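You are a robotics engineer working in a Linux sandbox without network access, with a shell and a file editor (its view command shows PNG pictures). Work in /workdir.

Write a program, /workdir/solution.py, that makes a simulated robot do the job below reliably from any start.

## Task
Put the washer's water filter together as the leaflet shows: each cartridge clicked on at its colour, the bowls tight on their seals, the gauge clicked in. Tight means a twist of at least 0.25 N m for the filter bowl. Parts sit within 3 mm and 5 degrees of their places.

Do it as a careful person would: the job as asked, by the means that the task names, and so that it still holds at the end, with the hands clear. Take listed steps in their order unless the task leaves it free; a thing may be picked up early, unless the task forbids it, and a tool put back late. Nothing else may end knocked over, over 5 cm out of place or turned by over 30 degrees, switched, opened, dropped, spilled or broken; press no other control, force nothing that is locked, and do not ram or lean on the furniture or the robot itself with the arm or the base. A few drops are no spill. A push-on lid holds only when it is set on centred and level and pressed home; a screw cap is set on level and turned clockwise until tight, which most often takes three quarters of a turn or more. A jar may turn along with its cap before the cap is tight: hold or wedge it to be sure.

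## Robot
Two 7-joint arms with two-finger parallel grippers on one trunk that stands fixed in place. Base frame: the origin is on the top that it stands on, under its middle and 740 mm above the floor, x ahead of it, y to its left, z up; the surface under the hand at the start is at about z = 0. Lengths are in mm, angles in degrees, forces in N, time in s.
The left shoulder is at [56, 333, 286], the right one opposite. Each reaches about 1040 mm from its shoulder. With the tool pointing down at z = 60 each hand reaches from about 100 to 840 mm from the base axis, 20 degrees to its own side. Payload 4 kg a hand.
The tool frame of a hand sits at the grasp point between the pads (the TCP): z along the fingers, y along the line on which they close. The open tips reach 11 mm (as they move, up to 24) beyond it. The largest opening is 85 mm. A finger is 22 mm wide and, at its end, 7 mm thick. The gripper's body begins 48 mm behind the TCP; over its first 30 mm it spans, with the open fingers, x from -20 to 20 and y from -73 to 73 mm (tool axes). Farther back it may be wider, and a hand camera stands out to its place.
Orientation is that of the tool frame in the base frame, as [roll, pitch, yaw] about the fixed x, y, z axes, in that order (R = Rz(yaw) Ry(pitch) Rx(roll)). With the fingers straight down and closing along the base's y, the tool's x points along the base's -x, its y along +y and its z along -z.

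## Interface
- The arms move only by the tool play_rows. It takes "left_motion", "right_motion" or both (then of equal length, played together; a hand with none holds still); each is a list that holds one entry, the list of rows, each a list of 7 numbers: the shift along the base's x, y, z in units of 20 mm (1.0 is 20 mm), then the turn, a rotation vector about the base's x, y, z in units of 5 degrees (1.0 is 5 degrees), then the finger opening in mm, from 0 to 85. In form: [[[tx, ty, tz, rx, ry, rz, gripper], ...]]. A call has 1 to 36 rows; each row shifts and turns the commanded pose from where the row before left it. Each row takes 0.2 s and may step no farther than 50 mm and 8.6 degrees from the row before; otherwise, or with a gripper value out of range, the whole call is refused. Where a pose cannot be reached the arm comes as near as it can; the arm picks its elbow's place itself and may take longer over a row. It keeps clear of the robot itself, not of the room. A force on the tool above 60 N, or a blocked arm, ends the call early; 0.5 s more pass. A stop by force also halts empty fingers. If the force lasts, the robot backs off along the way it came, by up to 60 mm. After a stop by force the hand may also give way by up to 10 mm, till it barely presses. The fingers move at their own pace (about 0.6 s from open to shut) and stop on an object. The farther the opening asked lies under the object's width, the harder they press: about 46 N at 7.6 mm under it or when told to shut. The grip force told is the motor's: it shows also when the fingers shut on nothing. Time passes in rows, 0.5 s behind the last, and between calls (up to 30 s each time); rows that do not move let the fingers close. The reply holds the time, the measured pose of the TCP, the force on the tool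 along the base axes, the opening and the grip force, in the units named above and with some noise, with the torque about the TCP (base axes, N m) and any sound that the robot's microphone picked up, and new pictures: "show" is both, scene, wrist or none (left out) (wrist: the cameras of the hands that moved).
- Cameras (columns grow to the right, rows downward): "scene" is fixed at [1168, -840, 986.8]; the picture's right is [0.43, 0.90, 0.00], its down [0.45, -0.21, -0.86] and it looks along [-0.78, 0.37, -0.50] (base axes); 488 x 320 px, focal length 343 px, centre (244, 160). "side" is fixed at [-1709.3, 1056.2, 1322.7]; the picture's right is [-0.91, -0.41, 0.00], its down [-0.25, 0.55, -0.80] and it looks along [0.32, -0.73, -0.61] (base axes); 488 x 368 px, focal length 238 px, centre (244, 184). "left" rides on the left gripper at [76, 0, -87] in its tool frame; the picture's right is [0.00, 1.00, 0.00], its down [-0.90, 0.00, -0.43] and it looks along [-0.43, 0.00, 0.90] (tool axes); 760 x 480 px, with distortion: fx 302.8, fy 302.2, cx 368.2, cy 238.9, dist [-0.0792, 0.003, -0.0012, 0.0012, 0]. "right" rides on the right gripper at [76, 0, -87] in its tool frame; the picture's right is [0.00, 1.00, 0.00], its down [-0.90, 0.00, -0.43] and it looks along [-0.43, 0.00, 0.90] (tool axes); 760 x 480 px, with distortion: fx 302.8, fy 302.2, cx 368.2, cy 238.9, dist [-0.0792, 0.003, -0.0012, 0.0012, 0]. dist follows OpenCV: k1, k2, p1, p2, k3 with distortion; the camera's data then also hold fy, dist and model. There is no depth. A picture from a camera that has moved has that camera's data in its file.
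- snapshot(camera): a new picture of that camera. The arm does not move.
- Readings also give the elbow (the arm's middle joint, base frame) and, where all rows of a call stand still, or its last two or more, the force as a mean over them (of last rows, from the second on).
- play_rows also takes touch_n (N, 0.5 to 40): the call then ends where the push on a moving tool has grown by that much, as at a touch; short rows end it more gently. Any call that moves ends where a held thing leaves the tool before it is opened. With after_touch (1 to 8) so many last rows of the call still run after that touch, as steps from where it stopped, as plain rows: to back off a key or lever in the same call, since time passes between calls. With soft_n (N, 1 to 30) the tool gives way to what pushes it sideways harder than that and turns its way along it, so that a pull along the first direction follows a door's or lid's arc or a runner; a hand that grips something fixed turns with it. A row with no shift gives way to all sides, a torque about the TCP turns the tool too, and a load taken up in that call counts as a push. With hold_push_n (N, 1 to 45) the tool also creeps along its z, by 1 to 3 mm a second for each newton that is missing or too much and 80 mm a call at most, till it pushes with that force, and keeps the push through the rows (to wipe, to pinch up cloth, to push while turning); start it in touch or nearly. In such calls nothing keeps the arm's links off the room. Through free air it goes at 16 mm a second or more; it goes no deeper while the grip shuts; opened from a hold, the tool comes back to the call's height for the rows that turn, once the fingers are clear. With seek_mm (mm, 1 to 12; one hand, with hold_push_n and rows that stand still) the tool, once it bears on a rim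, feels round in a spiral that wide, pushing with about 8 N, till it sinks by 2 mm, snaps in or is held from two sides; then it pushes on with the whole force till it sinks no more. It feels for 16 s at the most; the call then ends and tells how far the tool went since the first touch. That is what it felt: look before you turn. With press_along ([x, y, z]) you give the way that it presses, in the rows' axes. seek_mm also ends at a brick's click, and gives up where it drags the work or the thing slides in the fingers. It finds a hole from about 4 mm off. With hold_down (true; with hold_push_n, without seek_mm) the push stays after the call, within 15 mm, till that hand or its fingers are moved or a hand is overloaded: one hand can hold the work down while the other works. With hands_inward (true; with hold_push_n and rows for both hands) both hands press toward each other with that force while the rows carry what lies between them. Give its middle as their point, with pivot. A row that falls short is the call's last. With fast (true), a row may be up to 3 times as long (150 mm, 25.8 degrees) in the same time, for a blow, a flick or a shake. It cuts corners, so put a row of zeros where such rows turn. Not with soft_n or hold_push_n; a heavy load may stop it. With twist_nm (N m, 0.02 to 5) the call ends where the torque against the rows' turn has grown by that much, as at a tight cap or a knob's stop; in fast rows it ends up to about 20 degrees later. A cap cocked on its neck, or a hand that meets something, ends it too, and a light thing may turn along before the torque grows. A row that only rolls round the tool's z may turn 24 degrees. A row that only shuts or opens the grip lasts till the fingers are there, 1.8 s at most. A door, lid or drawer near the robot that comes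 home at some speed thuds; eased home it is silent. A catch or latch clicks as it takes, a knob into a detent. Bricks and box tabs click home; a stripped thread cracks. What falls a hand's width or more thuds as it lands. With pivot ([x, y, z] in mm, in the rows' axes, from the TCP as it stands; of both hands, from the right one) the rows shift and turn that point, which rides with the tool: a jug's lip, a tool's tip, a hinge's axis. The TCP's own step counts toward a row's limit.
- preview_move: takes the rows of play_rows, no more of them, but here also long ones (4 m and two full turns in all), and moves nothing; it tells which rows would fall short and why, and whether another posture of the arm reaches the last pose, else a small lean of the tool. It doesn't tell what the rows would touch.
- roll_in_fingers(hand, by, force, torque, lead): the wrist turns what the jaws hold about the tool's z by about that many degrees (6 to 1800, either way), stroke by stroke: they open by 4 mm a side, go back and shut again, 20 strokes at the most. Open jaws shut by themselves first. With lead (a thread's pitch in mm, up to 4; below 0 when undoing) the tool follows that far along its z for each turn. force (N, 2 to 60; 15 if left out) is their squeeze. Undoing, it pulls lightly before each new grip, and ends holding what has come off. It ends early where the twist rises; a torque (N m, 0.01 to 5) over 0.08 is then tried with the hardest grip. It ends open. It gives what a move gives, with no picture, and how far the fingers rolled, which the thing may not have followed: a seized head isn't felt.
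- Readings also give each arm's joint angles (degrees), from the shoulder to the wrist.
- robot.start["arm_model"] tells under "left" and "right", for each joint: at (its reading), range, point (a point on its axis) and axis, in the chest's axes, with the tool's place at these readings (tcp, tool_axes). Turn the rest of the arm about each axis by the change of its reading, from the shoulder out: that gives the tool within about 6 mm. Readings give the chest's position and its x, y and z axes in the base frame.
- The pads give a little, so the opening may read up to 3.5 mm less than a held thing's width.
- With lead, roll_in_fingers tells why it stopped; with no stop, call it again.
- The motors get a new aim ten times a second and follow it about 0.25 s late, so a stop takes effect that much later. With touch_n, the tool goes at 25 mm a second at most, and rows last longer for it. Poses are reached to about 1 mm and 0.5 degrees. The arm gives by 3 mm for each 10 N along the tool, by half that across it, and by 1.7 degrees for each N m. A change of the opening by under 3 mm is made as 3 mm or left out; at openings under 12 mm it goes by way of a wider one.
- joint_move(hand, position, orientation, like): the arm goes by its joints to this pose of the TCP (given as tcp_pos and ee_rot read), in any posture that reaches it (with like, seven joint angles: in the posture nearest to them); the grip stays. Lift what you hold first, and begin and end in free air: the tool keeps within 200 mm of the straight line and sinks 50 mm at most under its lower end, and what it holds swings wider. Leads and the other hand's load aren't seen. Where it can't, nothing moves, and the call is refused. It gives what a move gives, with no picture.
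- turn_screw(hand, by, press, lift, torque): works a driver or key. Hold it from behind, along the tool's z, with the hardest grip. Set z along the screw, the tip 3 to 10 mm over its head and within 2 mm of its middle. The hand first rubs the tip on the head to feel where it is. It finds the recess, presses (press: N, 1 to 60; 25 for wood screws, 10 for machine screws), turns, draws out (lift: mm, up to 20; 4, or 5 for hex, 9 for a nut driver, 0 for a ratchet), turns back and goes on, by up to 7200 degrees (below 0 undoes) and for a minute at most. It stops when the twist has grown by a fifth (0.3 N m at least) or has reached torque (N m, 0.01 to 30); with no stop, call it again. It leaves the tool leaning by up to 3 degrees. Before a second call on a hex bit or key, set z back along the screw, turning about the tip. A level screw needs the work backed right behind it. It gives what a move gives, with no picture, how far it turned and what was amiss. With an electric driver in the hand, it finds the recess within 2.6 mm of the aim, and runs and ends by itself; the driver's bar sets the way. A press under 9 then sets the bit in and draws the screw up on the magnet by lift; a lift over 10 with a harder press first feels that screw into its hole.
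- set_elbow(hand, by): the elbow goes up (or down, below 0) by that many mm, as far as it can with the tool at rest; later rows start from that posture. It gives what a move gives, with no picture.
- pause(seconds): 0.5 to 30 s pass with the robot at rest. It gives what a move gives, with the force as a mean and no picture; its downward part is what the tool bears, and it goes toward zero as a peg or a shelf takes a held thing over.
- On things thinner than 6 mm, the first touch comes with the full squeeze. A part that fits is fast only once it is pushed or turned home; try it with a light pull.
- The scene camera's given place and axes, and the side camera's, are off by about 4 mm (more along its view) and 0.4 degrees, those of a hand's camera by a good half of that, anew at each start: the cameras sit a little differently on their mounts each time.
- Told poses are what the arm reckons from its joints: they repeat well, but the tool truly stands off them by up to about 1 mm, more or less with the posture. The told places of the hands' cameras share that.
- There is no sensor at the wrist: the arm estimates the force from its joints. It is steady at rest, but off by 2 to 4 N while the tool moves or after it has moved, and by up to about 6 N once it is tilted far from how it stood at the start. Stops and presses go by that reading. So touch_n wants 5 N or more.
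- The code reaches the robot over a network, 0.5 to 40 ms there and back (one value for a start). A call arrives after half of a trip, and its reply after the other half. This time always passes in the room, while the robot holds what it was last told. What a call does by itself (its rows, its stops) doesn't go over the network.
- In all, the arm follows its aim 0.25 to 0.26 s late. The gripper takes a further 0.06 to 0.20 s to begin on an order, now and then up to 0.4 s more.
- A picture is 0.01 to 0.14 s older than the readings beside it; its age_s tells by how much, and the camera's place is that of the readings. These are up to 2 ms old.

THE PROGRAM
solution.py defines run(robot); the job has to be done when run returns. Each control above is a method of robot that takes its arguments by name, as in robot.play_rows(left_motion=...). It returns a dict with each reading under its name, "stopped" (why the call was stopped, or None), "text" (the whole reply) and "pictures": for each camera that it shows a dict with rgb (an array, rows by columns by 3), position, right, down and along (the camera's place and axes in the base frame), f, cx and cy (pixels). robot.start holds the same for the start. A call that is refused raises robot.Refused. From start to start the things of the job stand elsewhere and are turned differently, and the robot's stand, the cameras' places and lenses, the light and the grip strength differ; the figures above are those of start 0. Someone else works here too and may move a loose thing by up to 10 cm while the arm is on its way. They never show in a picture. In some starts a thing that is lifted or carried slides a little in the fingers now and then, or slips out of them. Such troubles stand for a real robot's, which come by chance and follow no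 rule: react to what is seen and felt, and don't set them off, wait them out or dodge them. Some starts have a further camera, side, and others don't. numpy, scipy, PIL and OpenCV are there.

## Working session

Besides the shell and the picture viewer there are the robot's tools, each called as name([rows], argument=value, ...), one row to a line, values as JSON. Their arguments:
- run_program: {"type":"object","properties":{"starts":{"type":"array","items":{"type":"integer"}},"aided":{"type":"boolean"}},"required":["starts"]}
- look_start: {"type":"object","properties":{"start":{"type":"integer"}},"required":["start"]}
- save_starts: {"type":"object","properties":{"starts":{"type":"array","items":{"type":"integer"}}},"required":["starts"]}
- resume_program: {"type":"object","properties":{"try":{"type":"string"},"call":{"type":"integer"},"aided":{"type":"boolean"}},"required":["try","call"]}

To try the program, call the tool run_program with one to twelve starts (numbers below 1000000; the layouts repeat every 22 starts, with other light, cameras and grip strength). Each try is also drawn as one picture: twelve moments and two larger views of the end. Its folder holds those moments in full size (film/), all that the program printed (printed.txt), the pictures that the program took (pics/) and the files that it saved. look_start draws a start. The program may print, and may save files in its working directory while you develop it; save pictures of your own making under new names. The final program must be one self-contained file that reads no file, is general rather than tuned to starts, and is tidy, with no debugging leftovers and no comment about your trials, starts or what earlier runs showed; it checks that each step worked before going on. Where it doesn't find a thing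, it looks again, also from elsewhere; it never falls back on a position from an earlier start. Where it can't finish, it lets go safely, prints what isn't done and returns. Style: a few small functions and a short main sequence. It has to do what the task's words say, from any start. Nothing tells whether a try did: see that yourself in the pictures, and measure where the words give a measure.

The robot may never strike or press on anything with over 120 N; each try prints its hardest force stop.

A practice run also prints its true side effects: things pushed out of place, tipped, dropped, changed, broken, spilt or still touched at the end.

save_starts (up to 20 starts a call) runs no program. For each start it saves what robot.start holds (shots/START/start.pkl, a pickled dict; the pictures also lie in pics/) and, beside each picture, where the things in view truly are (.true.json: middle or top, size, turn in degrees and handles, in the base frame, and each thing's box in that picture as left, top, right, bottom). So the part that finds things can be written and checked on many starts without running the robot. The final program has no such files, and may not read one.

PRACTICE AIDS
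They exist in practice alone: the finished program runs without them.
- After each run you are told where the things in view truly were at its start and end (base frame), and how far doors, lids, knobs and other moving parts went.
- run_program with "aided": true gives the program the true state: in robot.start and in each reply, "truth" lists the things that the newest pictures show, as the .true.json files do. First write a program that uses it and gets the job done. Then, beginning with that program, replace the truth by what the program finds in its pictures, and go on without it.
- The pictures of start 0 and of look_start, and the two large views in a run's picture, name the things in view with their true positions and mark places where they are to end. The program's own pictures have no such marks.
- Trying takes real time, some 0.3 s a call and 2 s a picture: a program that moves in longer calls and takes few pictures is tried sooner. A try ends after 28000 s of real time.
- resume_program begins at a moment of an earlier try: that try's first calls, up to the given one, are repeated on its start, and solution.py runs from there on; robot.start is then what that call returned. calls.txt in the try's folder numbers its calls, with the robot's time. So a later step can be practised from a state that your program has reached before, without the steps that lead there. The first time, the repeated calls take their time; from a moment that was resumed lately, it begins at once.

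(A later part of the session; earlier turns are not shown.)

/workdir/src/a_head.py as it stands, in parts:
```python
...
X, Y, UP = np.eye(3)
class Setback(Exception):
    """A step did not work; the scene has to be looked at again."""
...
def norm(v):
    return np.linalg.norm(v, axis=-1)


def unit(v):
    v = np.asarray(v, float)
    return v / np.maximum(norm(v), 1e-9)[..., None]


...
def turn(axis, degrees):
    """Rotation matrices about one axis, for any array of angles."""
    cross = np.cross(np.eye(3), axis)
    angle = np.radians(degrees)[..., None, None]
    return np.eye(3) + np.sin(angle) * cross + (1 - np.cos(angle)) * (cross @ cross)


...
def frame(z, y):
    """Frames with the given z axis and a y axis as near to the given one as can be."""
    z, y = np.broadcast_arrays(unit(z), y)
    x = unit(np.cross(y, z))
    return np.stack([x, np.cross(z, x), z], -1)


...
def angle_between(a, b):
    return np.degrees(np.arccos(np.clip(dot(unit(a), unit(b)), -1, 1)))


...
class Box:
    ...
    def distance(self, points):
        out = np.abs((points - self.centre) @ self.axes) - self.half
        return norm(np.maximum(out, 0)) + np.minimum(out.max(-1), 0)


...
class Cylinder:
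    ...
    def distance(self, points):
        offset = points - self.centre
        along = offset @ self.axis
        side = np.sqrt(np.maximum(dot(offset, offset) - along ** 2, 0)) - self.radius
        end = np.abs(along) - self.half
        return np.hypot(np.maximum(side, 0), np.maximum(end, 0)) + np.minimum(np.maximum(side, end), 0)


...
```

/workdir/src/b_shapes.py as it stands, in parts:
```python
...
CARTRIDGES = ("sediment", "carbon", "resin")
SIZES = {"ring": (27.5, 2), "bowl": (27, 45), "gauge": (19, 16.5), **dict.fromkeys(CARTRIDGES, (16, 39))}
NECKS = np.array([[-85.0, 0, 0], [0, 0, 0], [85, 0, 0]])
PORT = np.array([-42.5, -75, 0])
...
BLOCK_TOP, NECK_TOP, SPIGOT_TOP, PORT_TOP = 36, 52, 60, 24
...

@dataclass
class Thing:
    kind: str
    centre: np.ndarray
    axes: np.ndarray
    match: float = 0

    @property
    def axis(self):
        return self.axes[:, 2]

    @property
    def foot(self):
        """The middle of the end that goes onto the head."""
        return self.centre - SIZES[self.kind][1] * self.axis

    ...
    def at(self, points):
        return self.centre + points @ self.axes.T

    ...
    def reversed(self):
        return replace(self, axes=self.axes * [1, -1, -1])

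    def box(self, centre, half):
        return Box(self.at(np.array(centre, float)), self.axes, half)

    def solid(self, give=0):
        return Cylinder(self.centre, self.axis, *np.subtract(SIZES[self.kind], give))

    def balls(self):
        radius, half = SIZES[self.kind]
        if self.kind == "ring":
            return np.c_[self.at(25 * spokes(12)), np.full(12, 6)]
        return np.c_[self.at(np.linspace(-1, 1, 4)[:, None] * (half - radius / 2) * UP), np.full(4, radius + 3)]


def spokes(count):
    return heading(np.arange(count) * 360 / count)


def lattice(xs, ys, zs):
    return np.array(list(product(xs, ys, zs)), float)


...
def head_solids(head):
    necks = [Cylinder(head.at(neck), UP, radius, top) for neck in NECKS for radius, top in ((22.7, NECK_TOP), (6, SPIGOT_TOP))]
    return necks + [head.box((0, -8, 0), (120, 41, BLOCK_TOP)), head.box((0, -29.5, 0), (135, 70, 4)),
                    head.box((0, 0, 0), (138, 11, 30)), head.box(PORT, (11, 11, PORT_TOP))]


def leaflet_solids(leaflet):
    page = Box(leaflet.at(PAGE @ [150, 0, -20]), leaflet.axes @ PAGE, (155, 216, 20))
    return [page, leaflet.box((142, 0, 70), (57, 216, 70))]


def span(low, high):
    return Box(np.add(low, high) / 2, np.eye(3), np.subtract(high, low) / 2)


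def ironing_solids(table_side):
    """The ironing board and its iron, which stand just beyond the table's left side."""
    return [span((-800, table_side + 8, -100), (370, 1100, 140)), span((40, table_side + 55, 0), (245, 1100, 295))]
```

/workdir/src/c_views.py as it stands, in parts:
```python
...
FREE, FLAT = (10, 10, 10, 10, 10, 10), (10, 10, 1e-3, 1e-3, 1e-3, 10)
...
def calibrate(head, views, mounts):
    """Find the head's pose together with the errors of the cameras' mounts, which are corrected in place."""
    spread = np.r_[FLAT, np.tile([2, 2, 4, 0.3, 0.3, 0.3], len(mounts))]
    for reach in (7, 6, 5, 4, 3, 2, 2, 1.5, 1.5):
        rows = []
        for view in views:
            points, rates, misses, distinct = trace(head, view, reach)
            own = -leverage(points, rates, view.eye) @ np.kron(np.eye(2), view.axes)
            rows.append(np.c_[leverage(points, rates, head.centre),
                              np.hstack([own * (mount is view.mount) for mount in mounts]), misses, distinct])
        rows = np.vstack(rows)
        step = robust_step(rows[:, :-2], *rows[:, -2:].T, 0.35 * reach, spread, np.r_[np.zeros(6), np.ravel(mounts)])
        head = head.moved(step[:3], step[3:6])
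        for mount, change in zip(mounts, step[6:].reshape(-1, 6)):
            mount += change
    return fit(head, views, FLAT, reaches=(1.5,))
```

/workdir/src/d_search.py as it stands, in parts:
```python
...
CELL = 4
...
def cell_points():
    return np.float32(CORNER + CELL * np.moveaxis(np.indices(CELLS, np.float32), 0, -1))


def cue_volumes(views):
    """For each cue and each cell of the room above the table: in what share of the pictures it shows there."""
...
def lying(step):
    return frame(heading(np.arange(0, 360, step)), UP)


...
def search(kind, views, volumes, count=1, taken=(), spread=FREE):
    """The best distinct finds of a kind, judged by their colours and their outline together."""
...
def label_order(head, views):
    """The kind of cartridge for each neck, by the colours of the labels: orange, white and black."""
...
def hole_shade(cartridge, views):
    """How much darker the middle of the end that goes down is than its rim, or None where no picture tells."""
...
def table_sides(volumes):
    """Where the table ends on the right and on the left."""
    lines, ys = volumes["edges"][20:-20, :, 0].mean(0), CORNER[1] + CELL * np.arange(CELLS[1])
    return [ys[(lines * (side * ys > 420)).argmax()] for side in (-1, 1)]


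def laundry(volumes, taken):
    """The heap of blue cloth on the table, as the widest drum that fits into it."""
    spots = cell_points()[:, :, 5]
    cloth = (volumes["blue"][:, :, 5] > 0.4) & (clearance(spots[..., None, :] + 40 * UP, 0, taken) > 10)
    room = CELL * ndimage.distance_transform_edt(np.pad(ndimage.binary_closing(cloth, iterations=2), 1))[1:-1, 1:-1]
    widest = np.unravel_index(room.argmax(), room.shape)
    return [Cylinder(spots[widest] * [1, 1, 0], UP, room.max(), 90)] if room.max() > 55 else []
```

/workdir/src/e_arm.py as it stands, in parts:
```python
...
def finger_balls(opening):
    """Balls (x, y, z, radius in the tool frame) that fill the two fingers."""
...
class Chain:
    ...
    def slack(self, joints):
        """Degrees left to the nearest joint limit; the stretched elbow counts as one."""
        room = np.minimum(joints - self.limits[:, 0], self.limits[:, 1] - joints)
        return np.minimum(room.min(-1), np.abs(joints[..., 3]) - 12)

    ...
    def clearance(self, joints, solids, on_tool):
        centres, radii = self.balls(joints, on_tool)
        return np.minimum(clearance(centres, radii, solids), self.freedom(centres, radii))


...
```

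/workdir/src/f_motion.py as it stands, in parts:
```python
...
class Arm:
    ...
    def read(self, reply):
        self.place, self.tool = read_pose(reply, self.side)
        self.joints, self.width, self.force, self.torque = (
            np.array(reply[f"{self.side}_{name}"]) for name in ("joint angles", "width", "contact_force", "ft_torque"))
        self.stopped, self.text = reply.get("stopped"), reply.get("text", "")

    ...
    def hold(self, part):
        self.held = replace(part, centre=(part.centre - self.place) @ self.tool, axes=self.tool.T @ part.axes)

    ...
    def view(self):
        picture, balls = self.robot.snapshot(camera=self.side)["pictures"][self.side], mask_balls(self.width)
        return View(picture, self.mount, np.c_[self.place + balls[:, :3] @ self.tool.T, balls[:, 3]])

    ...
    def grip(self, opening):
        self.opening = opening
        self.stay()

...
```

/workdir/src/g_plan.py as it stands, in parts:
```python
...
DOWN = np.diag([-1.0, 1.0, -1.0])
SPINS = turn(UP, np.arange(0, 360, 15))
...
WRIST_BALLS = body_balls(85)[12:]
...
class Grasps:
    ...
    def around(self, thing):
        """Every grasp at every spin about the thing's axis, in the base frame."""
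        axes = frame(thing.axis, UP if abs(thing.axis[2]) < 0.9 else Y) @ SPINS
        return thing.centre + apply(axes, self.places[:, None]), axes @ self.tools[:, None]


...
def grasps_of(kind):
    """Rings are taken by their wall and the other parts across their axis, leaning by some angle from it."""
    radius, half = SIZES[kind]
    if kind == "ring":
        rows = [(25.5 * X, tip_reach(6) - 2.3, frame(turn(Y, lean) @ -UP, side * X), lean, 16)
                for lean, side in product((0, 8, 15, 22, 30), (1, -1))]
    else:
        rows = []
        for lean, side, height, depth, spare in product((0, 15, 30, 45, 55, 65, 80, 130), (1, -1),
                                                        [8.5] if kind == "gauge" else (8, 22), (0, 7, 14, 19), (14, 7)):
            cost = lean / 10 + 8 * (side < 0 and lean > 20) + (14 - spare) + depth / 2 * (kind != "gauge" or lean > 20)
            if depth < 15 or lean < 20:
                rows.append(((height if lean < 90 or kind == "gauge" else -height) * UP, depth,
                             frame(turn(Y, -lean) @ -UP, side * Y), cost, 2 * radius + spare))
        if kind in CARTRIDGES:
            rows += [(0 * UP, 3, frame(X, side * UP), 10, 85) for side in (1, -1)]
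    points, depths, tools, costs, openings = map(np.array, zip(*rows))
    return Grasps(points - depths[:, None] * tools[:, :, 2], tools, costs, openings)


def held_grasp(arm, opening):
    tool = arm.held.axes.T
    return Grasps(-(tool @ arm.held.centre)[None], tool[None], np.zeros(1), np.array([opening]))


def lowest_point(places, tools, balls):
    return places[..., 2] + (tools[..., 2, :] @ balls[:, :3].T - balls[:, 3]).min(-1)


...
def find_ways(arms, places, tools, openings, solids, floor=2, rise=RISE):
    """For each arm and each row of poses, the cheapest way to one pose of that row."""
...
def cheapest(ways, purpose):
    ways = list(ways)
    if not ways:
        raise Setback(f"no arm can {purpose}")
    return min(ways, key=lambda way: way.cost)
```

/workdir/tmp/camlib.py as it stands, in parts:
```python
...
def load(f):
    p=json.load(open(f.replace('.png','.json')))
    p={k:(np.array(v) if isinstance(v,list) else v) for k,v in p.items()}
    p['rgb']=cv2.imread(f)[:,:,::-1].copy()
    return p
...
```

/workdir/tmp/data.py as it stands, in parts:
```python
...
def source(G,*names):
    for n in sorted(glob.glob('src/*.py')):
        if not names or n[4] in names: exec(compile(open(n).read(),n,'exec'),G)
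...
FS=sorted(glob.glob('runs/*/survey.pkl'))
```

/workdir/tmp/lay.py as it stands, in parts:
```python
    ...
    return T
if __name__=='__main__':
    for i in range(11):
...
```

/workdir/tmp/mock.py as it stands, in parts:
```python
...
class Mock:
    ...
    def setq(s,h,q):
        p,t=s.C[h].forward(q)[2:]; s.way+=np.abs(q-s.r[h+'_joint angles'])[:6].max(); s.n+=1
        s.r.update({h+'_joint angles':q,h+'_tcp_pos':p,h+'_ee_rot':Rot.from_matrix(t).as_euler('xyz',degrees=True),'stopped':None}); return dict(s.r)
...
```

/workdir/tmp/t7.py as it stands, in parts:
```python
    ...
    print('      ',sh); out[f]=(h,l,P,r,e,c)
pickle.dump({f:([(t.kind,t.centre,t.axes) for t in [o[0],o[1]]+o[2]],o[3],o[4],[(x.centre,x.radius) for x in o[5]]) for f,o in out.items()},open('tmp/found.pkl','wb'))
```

```bash
cd /workdir && python3 - <<'E'
p='/workdir/src/g_plan.py'; s=open(p).read()
s=s.replace('''            if depth < 15 or lean < 20:
''','''            behind = (half - height) * abs(np.cos(np.radians(lean))) - depth
            if (depth < 15 or lean < 20) and behind < min(26, 42 - radius * np.sin(np.radians(lean))):
''')
open(p,'w').write(s)
E
cat > src/h_scene.py <<'E'


# ---------------------------------------------------------------- the scene

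UNSURVEYED = [span((0, -700, -30), (600, 700, 130)), span((530, -700, 0), (730, 700, 270))]
LOW_THINGS = span((60, -700, -30), (700, 700, 85))
OUTLOOKS = {"left": [(300, 400, 0), (290, 230, 0), (250, 50, 0), (330, 50, 180), (350, 230, 180), (350, 400, 180)],
            "right": [(290, -480, 0), (280, -300, 0), (250, -110, 0), (330, -110, 180), (350, -300, 180), (350, -480, 180)]}
LEAST_MATCH = {"head": 0.5, "leaflet": 0.4, "ring": 0.5, "bowl": 0.5, "gauge": 0.62, **dict.fromkeys(CARTRIDGES, 0.6)}
SEAT_HEIGHT = {"ring": 38, "bowl": 85, "gauge": 26.5, **dict.fromkeys(CARTRIDGES, 75)}


@dataclass(eq=False)
class Step:
    kind: str
    spot: np.ndarray
    placed: bool = False
    done: bool = False

    def seat(self, head, above=0):
        return Thing(self.kind, head.at(self.spot) + (SEAT_HEIGHT[self.kind] + above) * UP, head.axes)


class Scene:
    """What is known of the table, and the two arms that move about over it."""

    def __init__(self, robot):
        self.arms = [Arm(robot, side) for side in OUTLOOKS]
        self.rng, self.surveys = np.random.default_rng(0), 0
        self.head, self.views, self.loose, self.phases = None, [], [], []
        self.table_sides, self.standing, self.cloth = (-800, 460), UNSURVEYED, []

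    def room(self):
        return MAST + [DRYING_RACK] + ironing_solids(self.table_sides[1]) + [arm.chain.column for arm in self.arms]

    def solids(self, without=None, give=0):
        """Everything that is in the way. Loose parts and cloth may be brushed by so many mm."""
        fitted = [step.seat(self.head, 0 if step.done else 4).solid() for phase in self.phases for step in phase
                  if step.placed and step is not without]
        loose = [part.solid(give) for part in self.loose if part is not without]
        cloth = [replace(heap, radius=heap.radius - 4 * give) for heap in self.cloth]
        return self.room() + self.standing + (head_solids(self.head) if self.head else []) + fitted + loose + cloth

    def open_steps(self):
        return next(filter(None, ([step for step in phase if not step.done] for phase in self.phases)), [])

    def other(self, arm):
        return self.arms[arm is self.arms[0]]

    def travel(self, arm, goal):
        other = self.other(arm)
        solids = [solid for solid in self.solids() if solid is not arm.chain.column]
        arm.parked = False
        arm.travel(goal, solids + [LOW_THINGS] + other.chain.rods(other.joints), self.rng)

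    def park(self, arm, rods=()):
        """Take an arm to its own side, as far as can be from the rods and from the other arm."""
        other, outward = self.other(arm), np.sign(arm.chain.shoulder[1])
        spots = lattice((-40, 120, 280, 400), outward * np.array([470, 560, 640]), (270, 380))
        places, tools = np.repeat(spots, 4, 0)[:, None], np.tile(SPINS[::6] @ DOWN, (len(spots), 1, 1))[:, None]
        ways = find_ways([arm], places, tools, [85] * len(places), self.solids(), rise=0).values()
        for way in ways:
            gap = clearance(*arm.chain.balls(way.hover, WRIST_BALLS), [*rods, *other.chain.rods(other.joints)])
            way.cost += 100 * np.exp(-gap / 40) + 10 * (arm.chain.clearance(way.hover, self.room()[:-2], WRIST_BALLS) < 40)
        self.travel(arm, cheapest(ways, "get out of the way").hover)
        arm.parked = True

    def go(self, way):
        """Bring the way's arm to where it hovers, with the other arm out of its way."""
        other, rods = self.other(way.arm), way.arm.chain.rods(way.hover)
        if not other.parked or clearance(*other.chain.balls(other.joints, WRIST_BALLS), rods) < 60:
            self.park(other, rods)
        self.travel(way.arm, way.hover)
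        return way.arm

    def look_round(self):
        """Pictures of the whole table; every further round takes them from other places."""
        self.standing, self.loose, self.views = UNSURVEYED, [], []
        for arm in self.arms:
            arm.grip(85)
            for x, y, yaw in OUTLOOKS[arm.side] + self.rng.uniform(-1, 1, (6, 3)) * [45, 60, 30] * (self.surveys > 0):
                places, tools = np.array([[[x, y, 250], [x + 40, y, 280]]]), np.array([[turn(UP, yaw) @ DOWN] * 2])
                for way in find_ways([arm], places, tools, [85], self.solids(), rise=0).values():
                    self.views.append(self.go(way).view())
        self.surveys += 1

    def survey(self):
        self.look_round()
        self.read_table(self.views)

    def read_table(self, views):
        volumes = cue_volumes(views)
        head = found(search("head", views, volumes, spread=FLAT), "head")[0]
        if not self.phases:
            head = calibrate(head, views, [arm.mount for arm in self.arms])
            volumes = cue_volumes(views)
            self.phases = [[Step(kind, neck) for kind, neck in zip(kinds, NECKS)]
                           for kinds in (["ring"] * 3, label_order(head, views), ["bowl"] * 3)] + [[Step("gauge", PORT)]]
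        leaflets = search("leaflet", views, volumes, spread=(8, 40, 1e-3, 1e-3, 1e-3, 3))
        self.head, self.table_sides = head, table_sides(volumes)
        self.standing = leaflet_solids(found(leaflets, "leaflet")[0])
        beyond = [span((-900, self.table_sides[1], -99), (900, 2000, 900)), span((-900, -2000, -99), (900, self.table_sides[0], 900))]
        self.cloth = laundry(volumes, self.standing + [head.box((0, 0, 0), (150, 70, 99))])
        self.clearings = clearings(volumes, beyond)
        for step in self.open_steps():
            step.placed = step.placed and rests_on_seat(step, head, views)
        wanted = [step.kind for phase in self.phases for step in phase if not step.placed]
        for kind in dict.fromkeys(wanted):
            finds = search(kind, views, volumes, wanted.count(kind), self.solids() + beyond)
            self.loose += [part for part in finds if part.match > LEAST_MATCH[kind]]


def found(things, name):
    things = [thing for thing in things if thing.match > LEAST_MATCH[thing.kind]]
    if not things:
        raise Setback(f"the {name} was not found")
    return things


def rests_on_seat(step, head, views):
    seat = step.seat(head, 0 if step.kind == "ring" else 5)
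    part = fit(seat, views, (2, 2, 5, 3, 3, 1))
    return part.match > 0.4 and norm((part.centre - seat.centre)[:2]) < 3 and angle_between(part.axis, UP) < 7
E
cat >> src/d_search.py <<'E'


def clearings(volumes, taken):
    """Spots on the table with nothing but bare table around them."""
    busy = (volumes["edges"][:, :, 0] > 0.45) | (volumes["wood"][:, :, 2] > 0.4) | (volumes["blue"][:, :, 2] > 0.4)
    room, spots = CELL * ndimage.distance_transform_edt(~busy)[::8, ::8], cell_points()[::8, ::8, 0]
    return np.float64(spots[(room > 48) & (clearance(spots[..., None, :] + 99 * UP, 0, taken) > 70) & (spots[..., 0] < 560)])
E
cat > src/i_steps.py <<'E'


# ---------------------------------------------------------------- the steps

ENTRY = {"ring": NECK_TOP + 1.5, "bowl": NECK_TOP + 4, "gauge": PORT_TOP + 4, **dict.fromkeys(CARTRIDGES, SPIGOT_TOP + 4)}


def in_sight(point, eyes, solids):
    rays = point + np.linspace(15, 150, 10)[:, None] * unit(eyes - point)[..., None, :]
    return clearance(rays, 0, solids) > 12


def hole_vote(scene, cartridge, views):
    """Above zero where the pictures show that the cartridge's foot is its open end, below where its top is."""
    vote = 0
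    for sign, way in ((1, cartridge), (-1, cartridge.reversed())):
        shade = hole_shade(way, [view for view in views if in_sight(way.foot, view.eye, scene.solids(cartridge))])
        vote += 0 if shade is None else sign * (shade - 0.15)
    return vote


def look_at_ends(scene, cartridge):
    ways, sight = [], frame(np.array([-0.15, 0, 1]), Y)
    for end in (cartridge, cartridge.reversed()):
        sides = unit(np.vstack([UP + slant * spokes(24) for slant in (0.5, 0.9, 1.3)]))
        sides = sides[(angle_between(sides, -end.axis) < 58) & in_sight(end.foot, end.foot + sides, scene.solids(cartridge))]
        if len(sides):
            tools = frame(-sides, Y)[:, None] @ SPINS[::2] @ sight.T
            places = end.foot + 190 * sides[:, None] - tools @ CAMERA_AT
            ways += find_ways(scene.arms, places, tools, [85] * len(sides), scene.solids(), floor=105, rise=0).values()
    return scene.go(cheapest(ways, "look at the cartridge's ends")).view() if ways else None


def find_holes(scene):
    """Turn each loose cartridge's frame so that its open end is its foot."""
    for part in scene.loose:
        if part.kind in CARTRIDGES and not part.directed:
            vote = hole_vote(scene, part, scene.views)
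            if abs(vote) < 0.09 and (view := look_at_ends(scene, part)):
                vote += 2 * hole_vote(scene, part, [view])
            part.axes, part.directed = (part if vote > 0 else part.reversed()).axes, vote != 0


def picks(scene, part, grasps):
    floor = part.lowest - 5 if part.kind == "ring" else min(max(part.lowest, 0), 9) + 2.5
    if part.kind == "ring" and part.axis[2] < 0:
        part.axes = part.reversed().axes
    return find_ways(scene.arms, *grasps.around(part), grasps.openings, scene.solids(part, give=4), floor)


def entry_pose(scene, step):
    return step.seat(scene.head, ENTRY[step.kind] + SIZES[step.kind][1] - SEAT_HEIGHT[step.kind])


def clear_of_neck(kind, places, tools):
    """Fingers that hold a ring reach below it, and they have to stay above the neck."""
    short = ENTRY["ring"] - lowest_point(places, tools, finger_balls(14))
    return places + (kind == "ring") * np.maximum(short, 0)[..., None] * UP


def mounts(scene, arms, step, grasps):
    places, tools = grasps.around(entry_pose(scene, step))
    sink = {"ring": 0, "bowl": 8}.get(step.kind, 22 if step.kind in CARTRIDGES else 12)
    return find_ways(arms, clear_of_neck(step.kind, places, tools) - sink * UP, tools, grasps.openings, scene.solids(give=4))


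def resting_poses(scene, part):
    """Poses in which a part could be put down on a bare piece of the table."""
    radius, half = SIZES[part.kind]
    spots = scene.clearings[clearance(scene.clearings[:, None] + 99 * UP, 0, scene.solids(part)) > 0]
    room = np.array([min(solid.distance(spot + 20 * UP) for solid in scene.solids(part)) for spot in spots])
    merit = np.minimum(room, 110) - norm(spots - [340, 0, 0]) / 8 + scene.rng.normal(size=len(spots)) * 8
    for spot in spots[np.argsort(-merit)[:4]]:
        yield Thing(part.kind, spot + half * UP, np.eye(3))
        if part.kind != "ring":
            yield from (Thing(part.kind, spot + radius * UP, axes) for axes in lying(90))


def put_downs(scene, arms, part, grasps):
    ways = {}
    for pose in resting_poses(scene, part):
        floor = -4 if part.kind == "ring" else 0
        for key, way in find_ways(arms, *grasps.around(pose), grasps.openings, scene.solids(part), floor).items():
            ways[key] = min(way, ways.get(key, way), key=lambda one: one.cost)
    return ways


def cheapest_pair(scene, first, second, grasps):
    """The cost of the best grasp that serves at both places, and its way at the first."""
    doubt = 3 * (scene.surveys - 1) * scene.rng.random()
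    pairs = [(way.cost + second[key].cost + grasps.costs[key[1]] + doubt * scene.rng.random(), way)
             for key, way in first.items() if key in second]
    return min(pairs, key=lambda pair: pair[0], default=(np.inf, None))


def choose(scene):
    """The part to take next, the way to it, and its step; without a step, it first has to be put elsewhere."""
    direct, aside = [], []
    for step in {step.kind: step for step in reversed(scene.open_steps())}.values():
        grasps = grasps_of(step.kind)
        onto = mounts(scene, scene.arms, step, grasps)
        for part in (part for part in scene.loose if part.kind == step.kind):
            ways = picks(scene, part, grasps)
            aside.append((part, ways, grasps))
            if part.kind not in CARTRIDGES or part.directed:
                direct.append((*cheapest_pair(scene, ways, onto, grasps), part, step))
    if not aside:
        raise Setback(f"the {scene.open_steps()[0].kind} was not found")
    if not any(np.isfinite(choice[0]) for choice in direct):
        direct = [(*cheapest_pair(scene, ways, put_downs(scene, scene.arms, part, grasps), grasps), part, None)
                  for part, ways, grasps in aside]
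    _, way, part, step = min(direct, key=lambda choice: choice[0])
    if way is None:
        raise Setback(f"no arm can take the {part.kind}")
    return part, way, step
E
sed -i 's/    match: float = 0$/    match: float = 0\n    directed: bool = False/; s/^@dataclass\nclass Thing/X/' src/b_shapes.py
python3 - <<'E'
p='/workdir/src/b_shapes.py'; s=open(p).read()
s=s.replace('@dataclass\nclass Thing','@dataclass(eq=False)\nclass Thing'); open(p,'w').write(s)
E
cat > tmp/plan.py <<'E'
import sys; sys.path.insert(0,'tmp')
from data import *; from mock import Mock
G=globals(); source(G)
F=pickle.load(open('tmp/found.pkl','rb')) if 0 else None
def scene_of(i):
    f=FS[i]; n=int(f.split('start')[1].split('/')[0])%22; r=Mock(n,G); r.play_rows=None; sc=Scene(r)
    try: d=pickle.load(open(f'tmp/scene{i}.pkl','rb')); sc.__dict__.update(d)
    except FileNotFoundError:
        V,M,T=survey(f,G)
        for a,m in zip(sc.arms,M): a.mount=m
        sc.views=V; sc.surveys=1; sc.read_table(V)
        for p in sc.loose:
            if p.kind in CARTRIDGES:
                v=hole_vote(sc,p,V); print('vote',p.kind,round(v,2)); p.directed=True
                if v<0: p.axes=p.reversed().axes
        pickle.dump({k:v for k,v in sc.__dict__.items() if k not in('arms','views')},open(f'tmp/scene{i}.pkl','wb'))
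    return sc
def tell(part,way):
    m=-part.axis; return f"{way.arm.side[0]} th{angle_between(way.tool[:,2],m):.0f}{'+' if way.tool[:,0]@m>0 else '-'} d{(part.centre-way.place)@way.tool[:,2]:.0f} o{way.opening} c{way.cost:.0f} sl{way.arm.chain.slack(way.hover):.0f}"
if __name__=='__main__':
  for i in map(int,sys.argv[1]):
    sc=scene_of(i); print(FS[i],len(sc.loose),len(sc.clearings)); 
    while sc.open_steps():
        t0=time.time()
        try: part,way,step=choose(sc)
        except Setback as e: print('   SETBACK',e); break
        a=way.arm; a.place,a.tool=way.place,way.tool; a.hold(part); a.robot.setq(a.side,way.hover); a.joints=way.hover
        if step is None:
            w=cheapest(put_downs(sc,[a],part,held_grasp(a,way.opening)).values(),''); s='ASIDE'; print('  ',part.kind,part.centre,tell(part,way),'ASIDE',w.place,round(time.time()-t0,1))
            a.place,a.tool=w.place,w.tool; q=a.part; part.centre,part.axes=q.centre,q.axes; continue
        w=cheapest(mounts(sc,[a],step,held_grasp(a,way.opening)).values(),'mount')
        print('  ',part.kind,part.centre.round(),tell(part,way),'| mount',round(w.cost),'sl',a.chain.slack(w.hover).round(),round(time.time()-t0,1))
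        step.placed=step.done=True; sc.loose.remove(part)
E
python3 tmp/plan.py 05
```

```text
Traceback (most recent call last):
  File "/workdir/tmp/plan.py", line 7, in scene_of
    try: d=pickle.load(open(f'tmp/scene{i}.pkl','rb')); sc.__dict__.update(d)
                       ~~~~^^^^^^^^^^^^^^^^^^^^^^^^^^
FileNotFoundError: [Errno 2] No such file or directory: 'tmp/scene0.pkl'

During handling of the above exception, another exception occurred:

Traceback (most recent call last):
  File "/workdir/tmp/plan.py", line 22, in <module>
    sc=scene_of(i); print(FS[i],len(sc.loose),len(sc.clearings));
  File "/workdir/tmp/plan.py", line 11, in scene_of
    sc.views=V; sc.surveys=1; sc.read_table(V)
                              ~~~~~~~~~~~~~^^^
  File "src/h_scene.py", line 93, in read_table
    head = found(search("head", views, volumes, spread=FLAT), "head")[0]
           ~~~~~^^^^^^^^^^^^^^^^^^^^^^^^^^^^^^^^^^^^^^^^^^^^^^^^^^^^^
  File "src/h_scene.py", line 116, in found
    raise Setback(f"the {name} was not found")
Setback: the head was not found
```

```bash
cd /workdir && python3 - <<'E'
p='/workdir/src/h_scene.py'; s=open(p).read()
s=s.replace('''        head = found(search("head", views, volumes, spread=FLAT), "head")[0]
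        if not self.phases:
            head = calibrate(head, views, [arm.mount for arm in self.arms])
            volumes = cue_volumes(views)
''','''        heads = search("head", views, volumes, spread=FLAT)
        if not self.phases:
            heads = [calibrate(head, views, [arm.mount for arm in self.arms]) for head in heads]
        head = found(heads, "head")[0]
        if not self.phases:
            volumes = cue_volumes(views)
''')
open(p,'w').write(s)
p='/workdir/src/c_views.py'; s=open(p).read()
s=s.replace('''    for reach in (7, 6, 5, 4, 3, 2, 2, 1.5, 1.5):''','''    for mount in mounts:
        mount[:] = 0
    for reach in (7, 6, 5, 4, 3, 2, 2, 1.5, 1.5):''')
open(p,'w').write(s)
E
python3 tmp/plan.py 05
```

```text
Still running in the background as job /tmp/bash_jobs.1000/bf1f9db03c15 (pid 3537).
```

```bash
cd /workdir; J=/tmp/bash_jobs.1000/bf1f9db03c15; cat $J/stdout $J/stderr; cat $J/rc 2>/dev/null; ps aux --sort=-%cpu | head -4 | cut -c1-160; ls tmp/scene*
```

```text
vote sediment 0.14
vote carbon 0.24
vote resin 0.88
runs/011_start3/survey.pkl 10 153
   ring [268. 188.  19.] r th15- d29 o16 c4 sl60 | mount 27 sl 43.0 0.4
   ring [262. 259.  19.] r th15+ d29 o16 c2 sl62 | mount 28 sl 40.0 0.3
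   ring [257. 331.  19.] r th15- d29 o16 c3 sl60 | mount 28 sl 45.0 0.2
   sediment [352. 266.  46.] r th0+ d22 o46 c2 sl27 | mount 5 sl 38.0 9.0
   resin [372. 136.  20.] r th55+ d20 o46 c7 sl21 | mount 9 sl 29.0 5.0
   carbon [374. 329.  23.] l th80+ d15 o46 c24 sl11 | mount 19 sl 23.0 2.0
   bowl [ 368. -273.   53.] l th0- d22 o68 c6 sl18 | mount 8 sl 31.0 4.7
   bowl [ 255. -345.   53.] l th15+ d21 o68 c5 sl27 | mount 6 sl 36.0 3.0
   bowl [ 343. -399.   33.] l th80+ d8 o68 c7 sl15 | mount 22 sl 26.0 2.0
   gauge [ 195. -314.   16.] l th15+ d27 o52 c4 sl32 | mount 7 sl 47.0 0.8
vote sediment 0.08
vote carbon 0.15
vote resin 0.89
runs/013_start10/survey.pkl 10 130
   ring [236. 199.  18.] r th22- d32 o16 c4 sl48 | mount 20 sl 37.0 0.4
   ring [253. 269.  19.] r th22- d32 o16 c3 sl61 | mount 20 sl 34.0 0.3
   ring [269. 339.  19.] r th15+ d29 o16 c3 sl54 | mount 29 sl 38.0 0.2
   carbon [357. 314.  47.] r th15+ d21 o46 c3 sl33 | mount 5 sl 43.0 8.5
   resin [394. 136.  16.] l th65+ d17 o46 c11 sl40 | mount 12 sl 25.0 4.2
   sediment [435.2 231.6  16. ] r th90+ d3 o85 c16 sl50 ASIDE [148. 136.  19.] 9.7
   sediment [148. 136.  16.] r th90- d3 o85 c2 sl50 ASIDE [148. 136.  19.] 10.9
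   sediment [148. 136.  16.] r th90- d3 o85 c1 sl50 ASIDE [148. 136.  19.] 9.6
   sediment [148. 136.  16.] r th90+ d3 o85 c1 sl50 ASIDE [148. 136.  19.] 9.9
   sediment [148. 136.  16.] r th90+ d3 o85 c1 sl50 ASIDE [116. 168.  19.] 10.5
   sediment [116. 168.  16.] r th90- d3 o85 c1 sl51 ASIDE [116. 168.  19.] 10.8
   sediment [116. 168.  16.] r th90+ d3 o85 c1 sl51 ASIDE [148. 136.  19.] 9.6
   sediment [148. 136.  16.] r th90+ d3 o85 c1 sl50 ASIDE [148. 136.  19.] 10.8
   sediment [148. 136.  16.] r th90+ d3 o85 c1 sl50 ASIDE [148. 136.  19.] 11.3
   sediment [148. 136.  16.] r th90+ d3 o85 c1 sl50 ASIDE [148. 136.  19.] 10.5
   sediment [148. 136.  16.] r th90+ d3 o85 c1 sl50 ASIDE [148. 136.  19.] 10.8
   sediment [148. 136.  16.] r th90- d3 o85 c1 sl50 ASIDE [148. 136.  19.] 11.0
   sediment [148. 136.  16.] r th90+ d3 o85 c1 sl50 ASIDE [148. 136.  19.] 10.6
   sediment [148. 136.  16.] r th90+ d3 o85 c1 sl50 ASIDE [148. 136.  19.] 11.0
   sediment [148. 136.  16.] r th90+ d3 o85 c1 sl50 ASIDE [148. 136.  19.] 10.5
   sediment [148. 136.  16.] r th90+ d3 o85 c1 sl50 ASIDE [148. 136.  19.] 10.5
   sediment [148. 136.  16.] r th90+ d3 o85 c1 sl50 ASIDE [116. 136.  19.] 10.8
   sediment [116. 136.  16.] r th90+ d3 o85 c1 sl49 ASIDE [116. 136.  19.] 10.9
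   sediment [116. 136.  16.] r th90+ d3 o85 c1 sl49 ASIDE [148. 136.  19.] 10.3
   sediment [148. 136.  16.] r th90+ d3 o85 c1 sl50 ASIDE [148. 136.  19.] 10.6
   sediment [148. 136.  16.] r th90+ d3 o85 c1 sl50 ASIDE [148. 136.  19.] 11.0
   sediment [148. 136.  16.] r th90+ d3 o85 c1 sl50 ASIDE [148. 136.  19.] 11.3
   sediment [148. 136.  16.] r th90+ d3 o85 c1 sl50 ASIDE [148. 136.  19.] 10.6
   sediment [148. 136.  16.] r th90+ d3 o85 c1 sl50 ASIDE [116. 168.  19.] 11.2
   sediment [116. 168.  16.] r th90+ d3 o85 c1 sl51 ASIDE [148. 136.  19.] 10.5
   sediment [148. 136.  16.] r th90+ d3 o85 c1 sl50 ASIDE [116. 168.  19.] 9.6
   sediment [116. 168.  16.] r th90+ d3 o85 c1 sl51 ASIDE [148. 136.  19.] 10.3
   sediment [148. 136.  16.] r th90+ d3 o85 c1 sl50 ASIDE [148. 136.  19.] 10.4
   sediment [148. 136.  16.] r th90+ d3 o85 c1 sl50 ASIDE [116. 136.  19.] 10.6
   sediment [116. 136.  16.] r th90+ d3 o85 c1 sl49 ASIDE [148. 136.  19.] 10.2
   sediment [148. 136.  16.] r th90+ d3 o85 c1 sl50 ASIDE [148. 136.  19.] 11.3
   sediment [148. 136.  16.] r th90+ d3 o85 c1 sl50 ASIDE [148. 136.  19.] 9.6
   sediment [148. 136.  16.] r th90- d3 o85 c1 sl50 ASIDE [148. 136.  19.] 9.5
   sediment [148. 136.  16.] r th90+ d3 o85 c1 sl50 ASIDE [148. 136.  19.] 10.0
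   sediment [148. 136.  16.] r th90+ d3 o85 c1 sl50 ASIDE [148. 136.  19.] 10.8
   sediment [148. 136.  16.] r th90- d3 o85 c1 sl50 ASIDE [116. 168.  19.] 10.8
   sediment [116. 168.  16.] r th90- d3 o85 c1 sl51 ASIDE [148. 136.  19.] 9.9
   sediment [148. 136.  16.] r th90+ d3 o85 c1 sl50 ASIDE [148. 136.  19.] 11.1
   sediment [148. 136.  16.] r th90+ d3 o85 c1 sl50 ASIDE [148. 136.  19.] 10.8
   sediment [148. 136.  16.] r th90- d3 o85 c1 sl50 ASIDE [116. 136.  19.] 10.3
   sediment [116. 136.  16.] r th90- d3 o85 c1 sl49 ASIDE [148. 136.  19.] 10.8
   sediment [148. 136.  16.] r th90+ d3 o85 c1 sl50 ASIDE [148. 136.  19.] 10.8
   sediment [148. 136.  16.] r th90+ d3 o85 c1 sl50 ASIDE [148. 136.  19.] 11.2
   sediment [148. 136.  16.] r th90+ d3 o85 c1 sl50 ASIDE [148. 136.  19.] 10.8
   sediment [148. 136.  16.] r th90+ d3 o85 c1 sl50 ASIDE [116. 168.  19.] 10.8
   sediment [116. 168.  16.] r th90+ d3 o85 c1 sl51 ASIDE [148. 136.  19.] 10.8
   sediment [148. 136.  16.] r th90+ d3 o85 c1 sl50 ASIDE [116. 136.  19.] 10.6
   sediment [116. 136.  16.] r th90+ d3 o85 c1 sl49 ASIDE [116.1 136.   18.9] 11.0
   sediment [116. 136.  16.] r th90- d3 o85 c1 sl49 ASIDE [148.1 136.   18.9] 10.5
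   sediment [148. 136.  16.] r th90+ d3 o85 c1 sl50 ASIDE [148.2 136.   18.7] 10.8
   sediment [148. 136.  16.] r th90+ d3 o85 c1 sl50 ASIDE [148.4 136.   18.5] 10.4
   SETBACK no arm can take the sediment
0
USER       PID %CPU %MEM    VSZ   RSS TTY      STAT START   TIME COMMAND
root         1  0.1  0.3  65060 13064 ?        S<Ll 05:16   0:24 /process_api --firecracker-init --addr 0.0.0.0:2024 --max-ws-buffer-size 32768 --block-local-co
643        445  0.0  0.0   7668  1120 ?        Sl   05:16   0:01 line_io_tools/binary_backend --uid 1000 --gid 1000 --startup-timeout 60 --env {"AWS_CA_BUNDLE":
tmp/scene0.pkl
tmp/scene5.pkl
tmp/scenes.png
```

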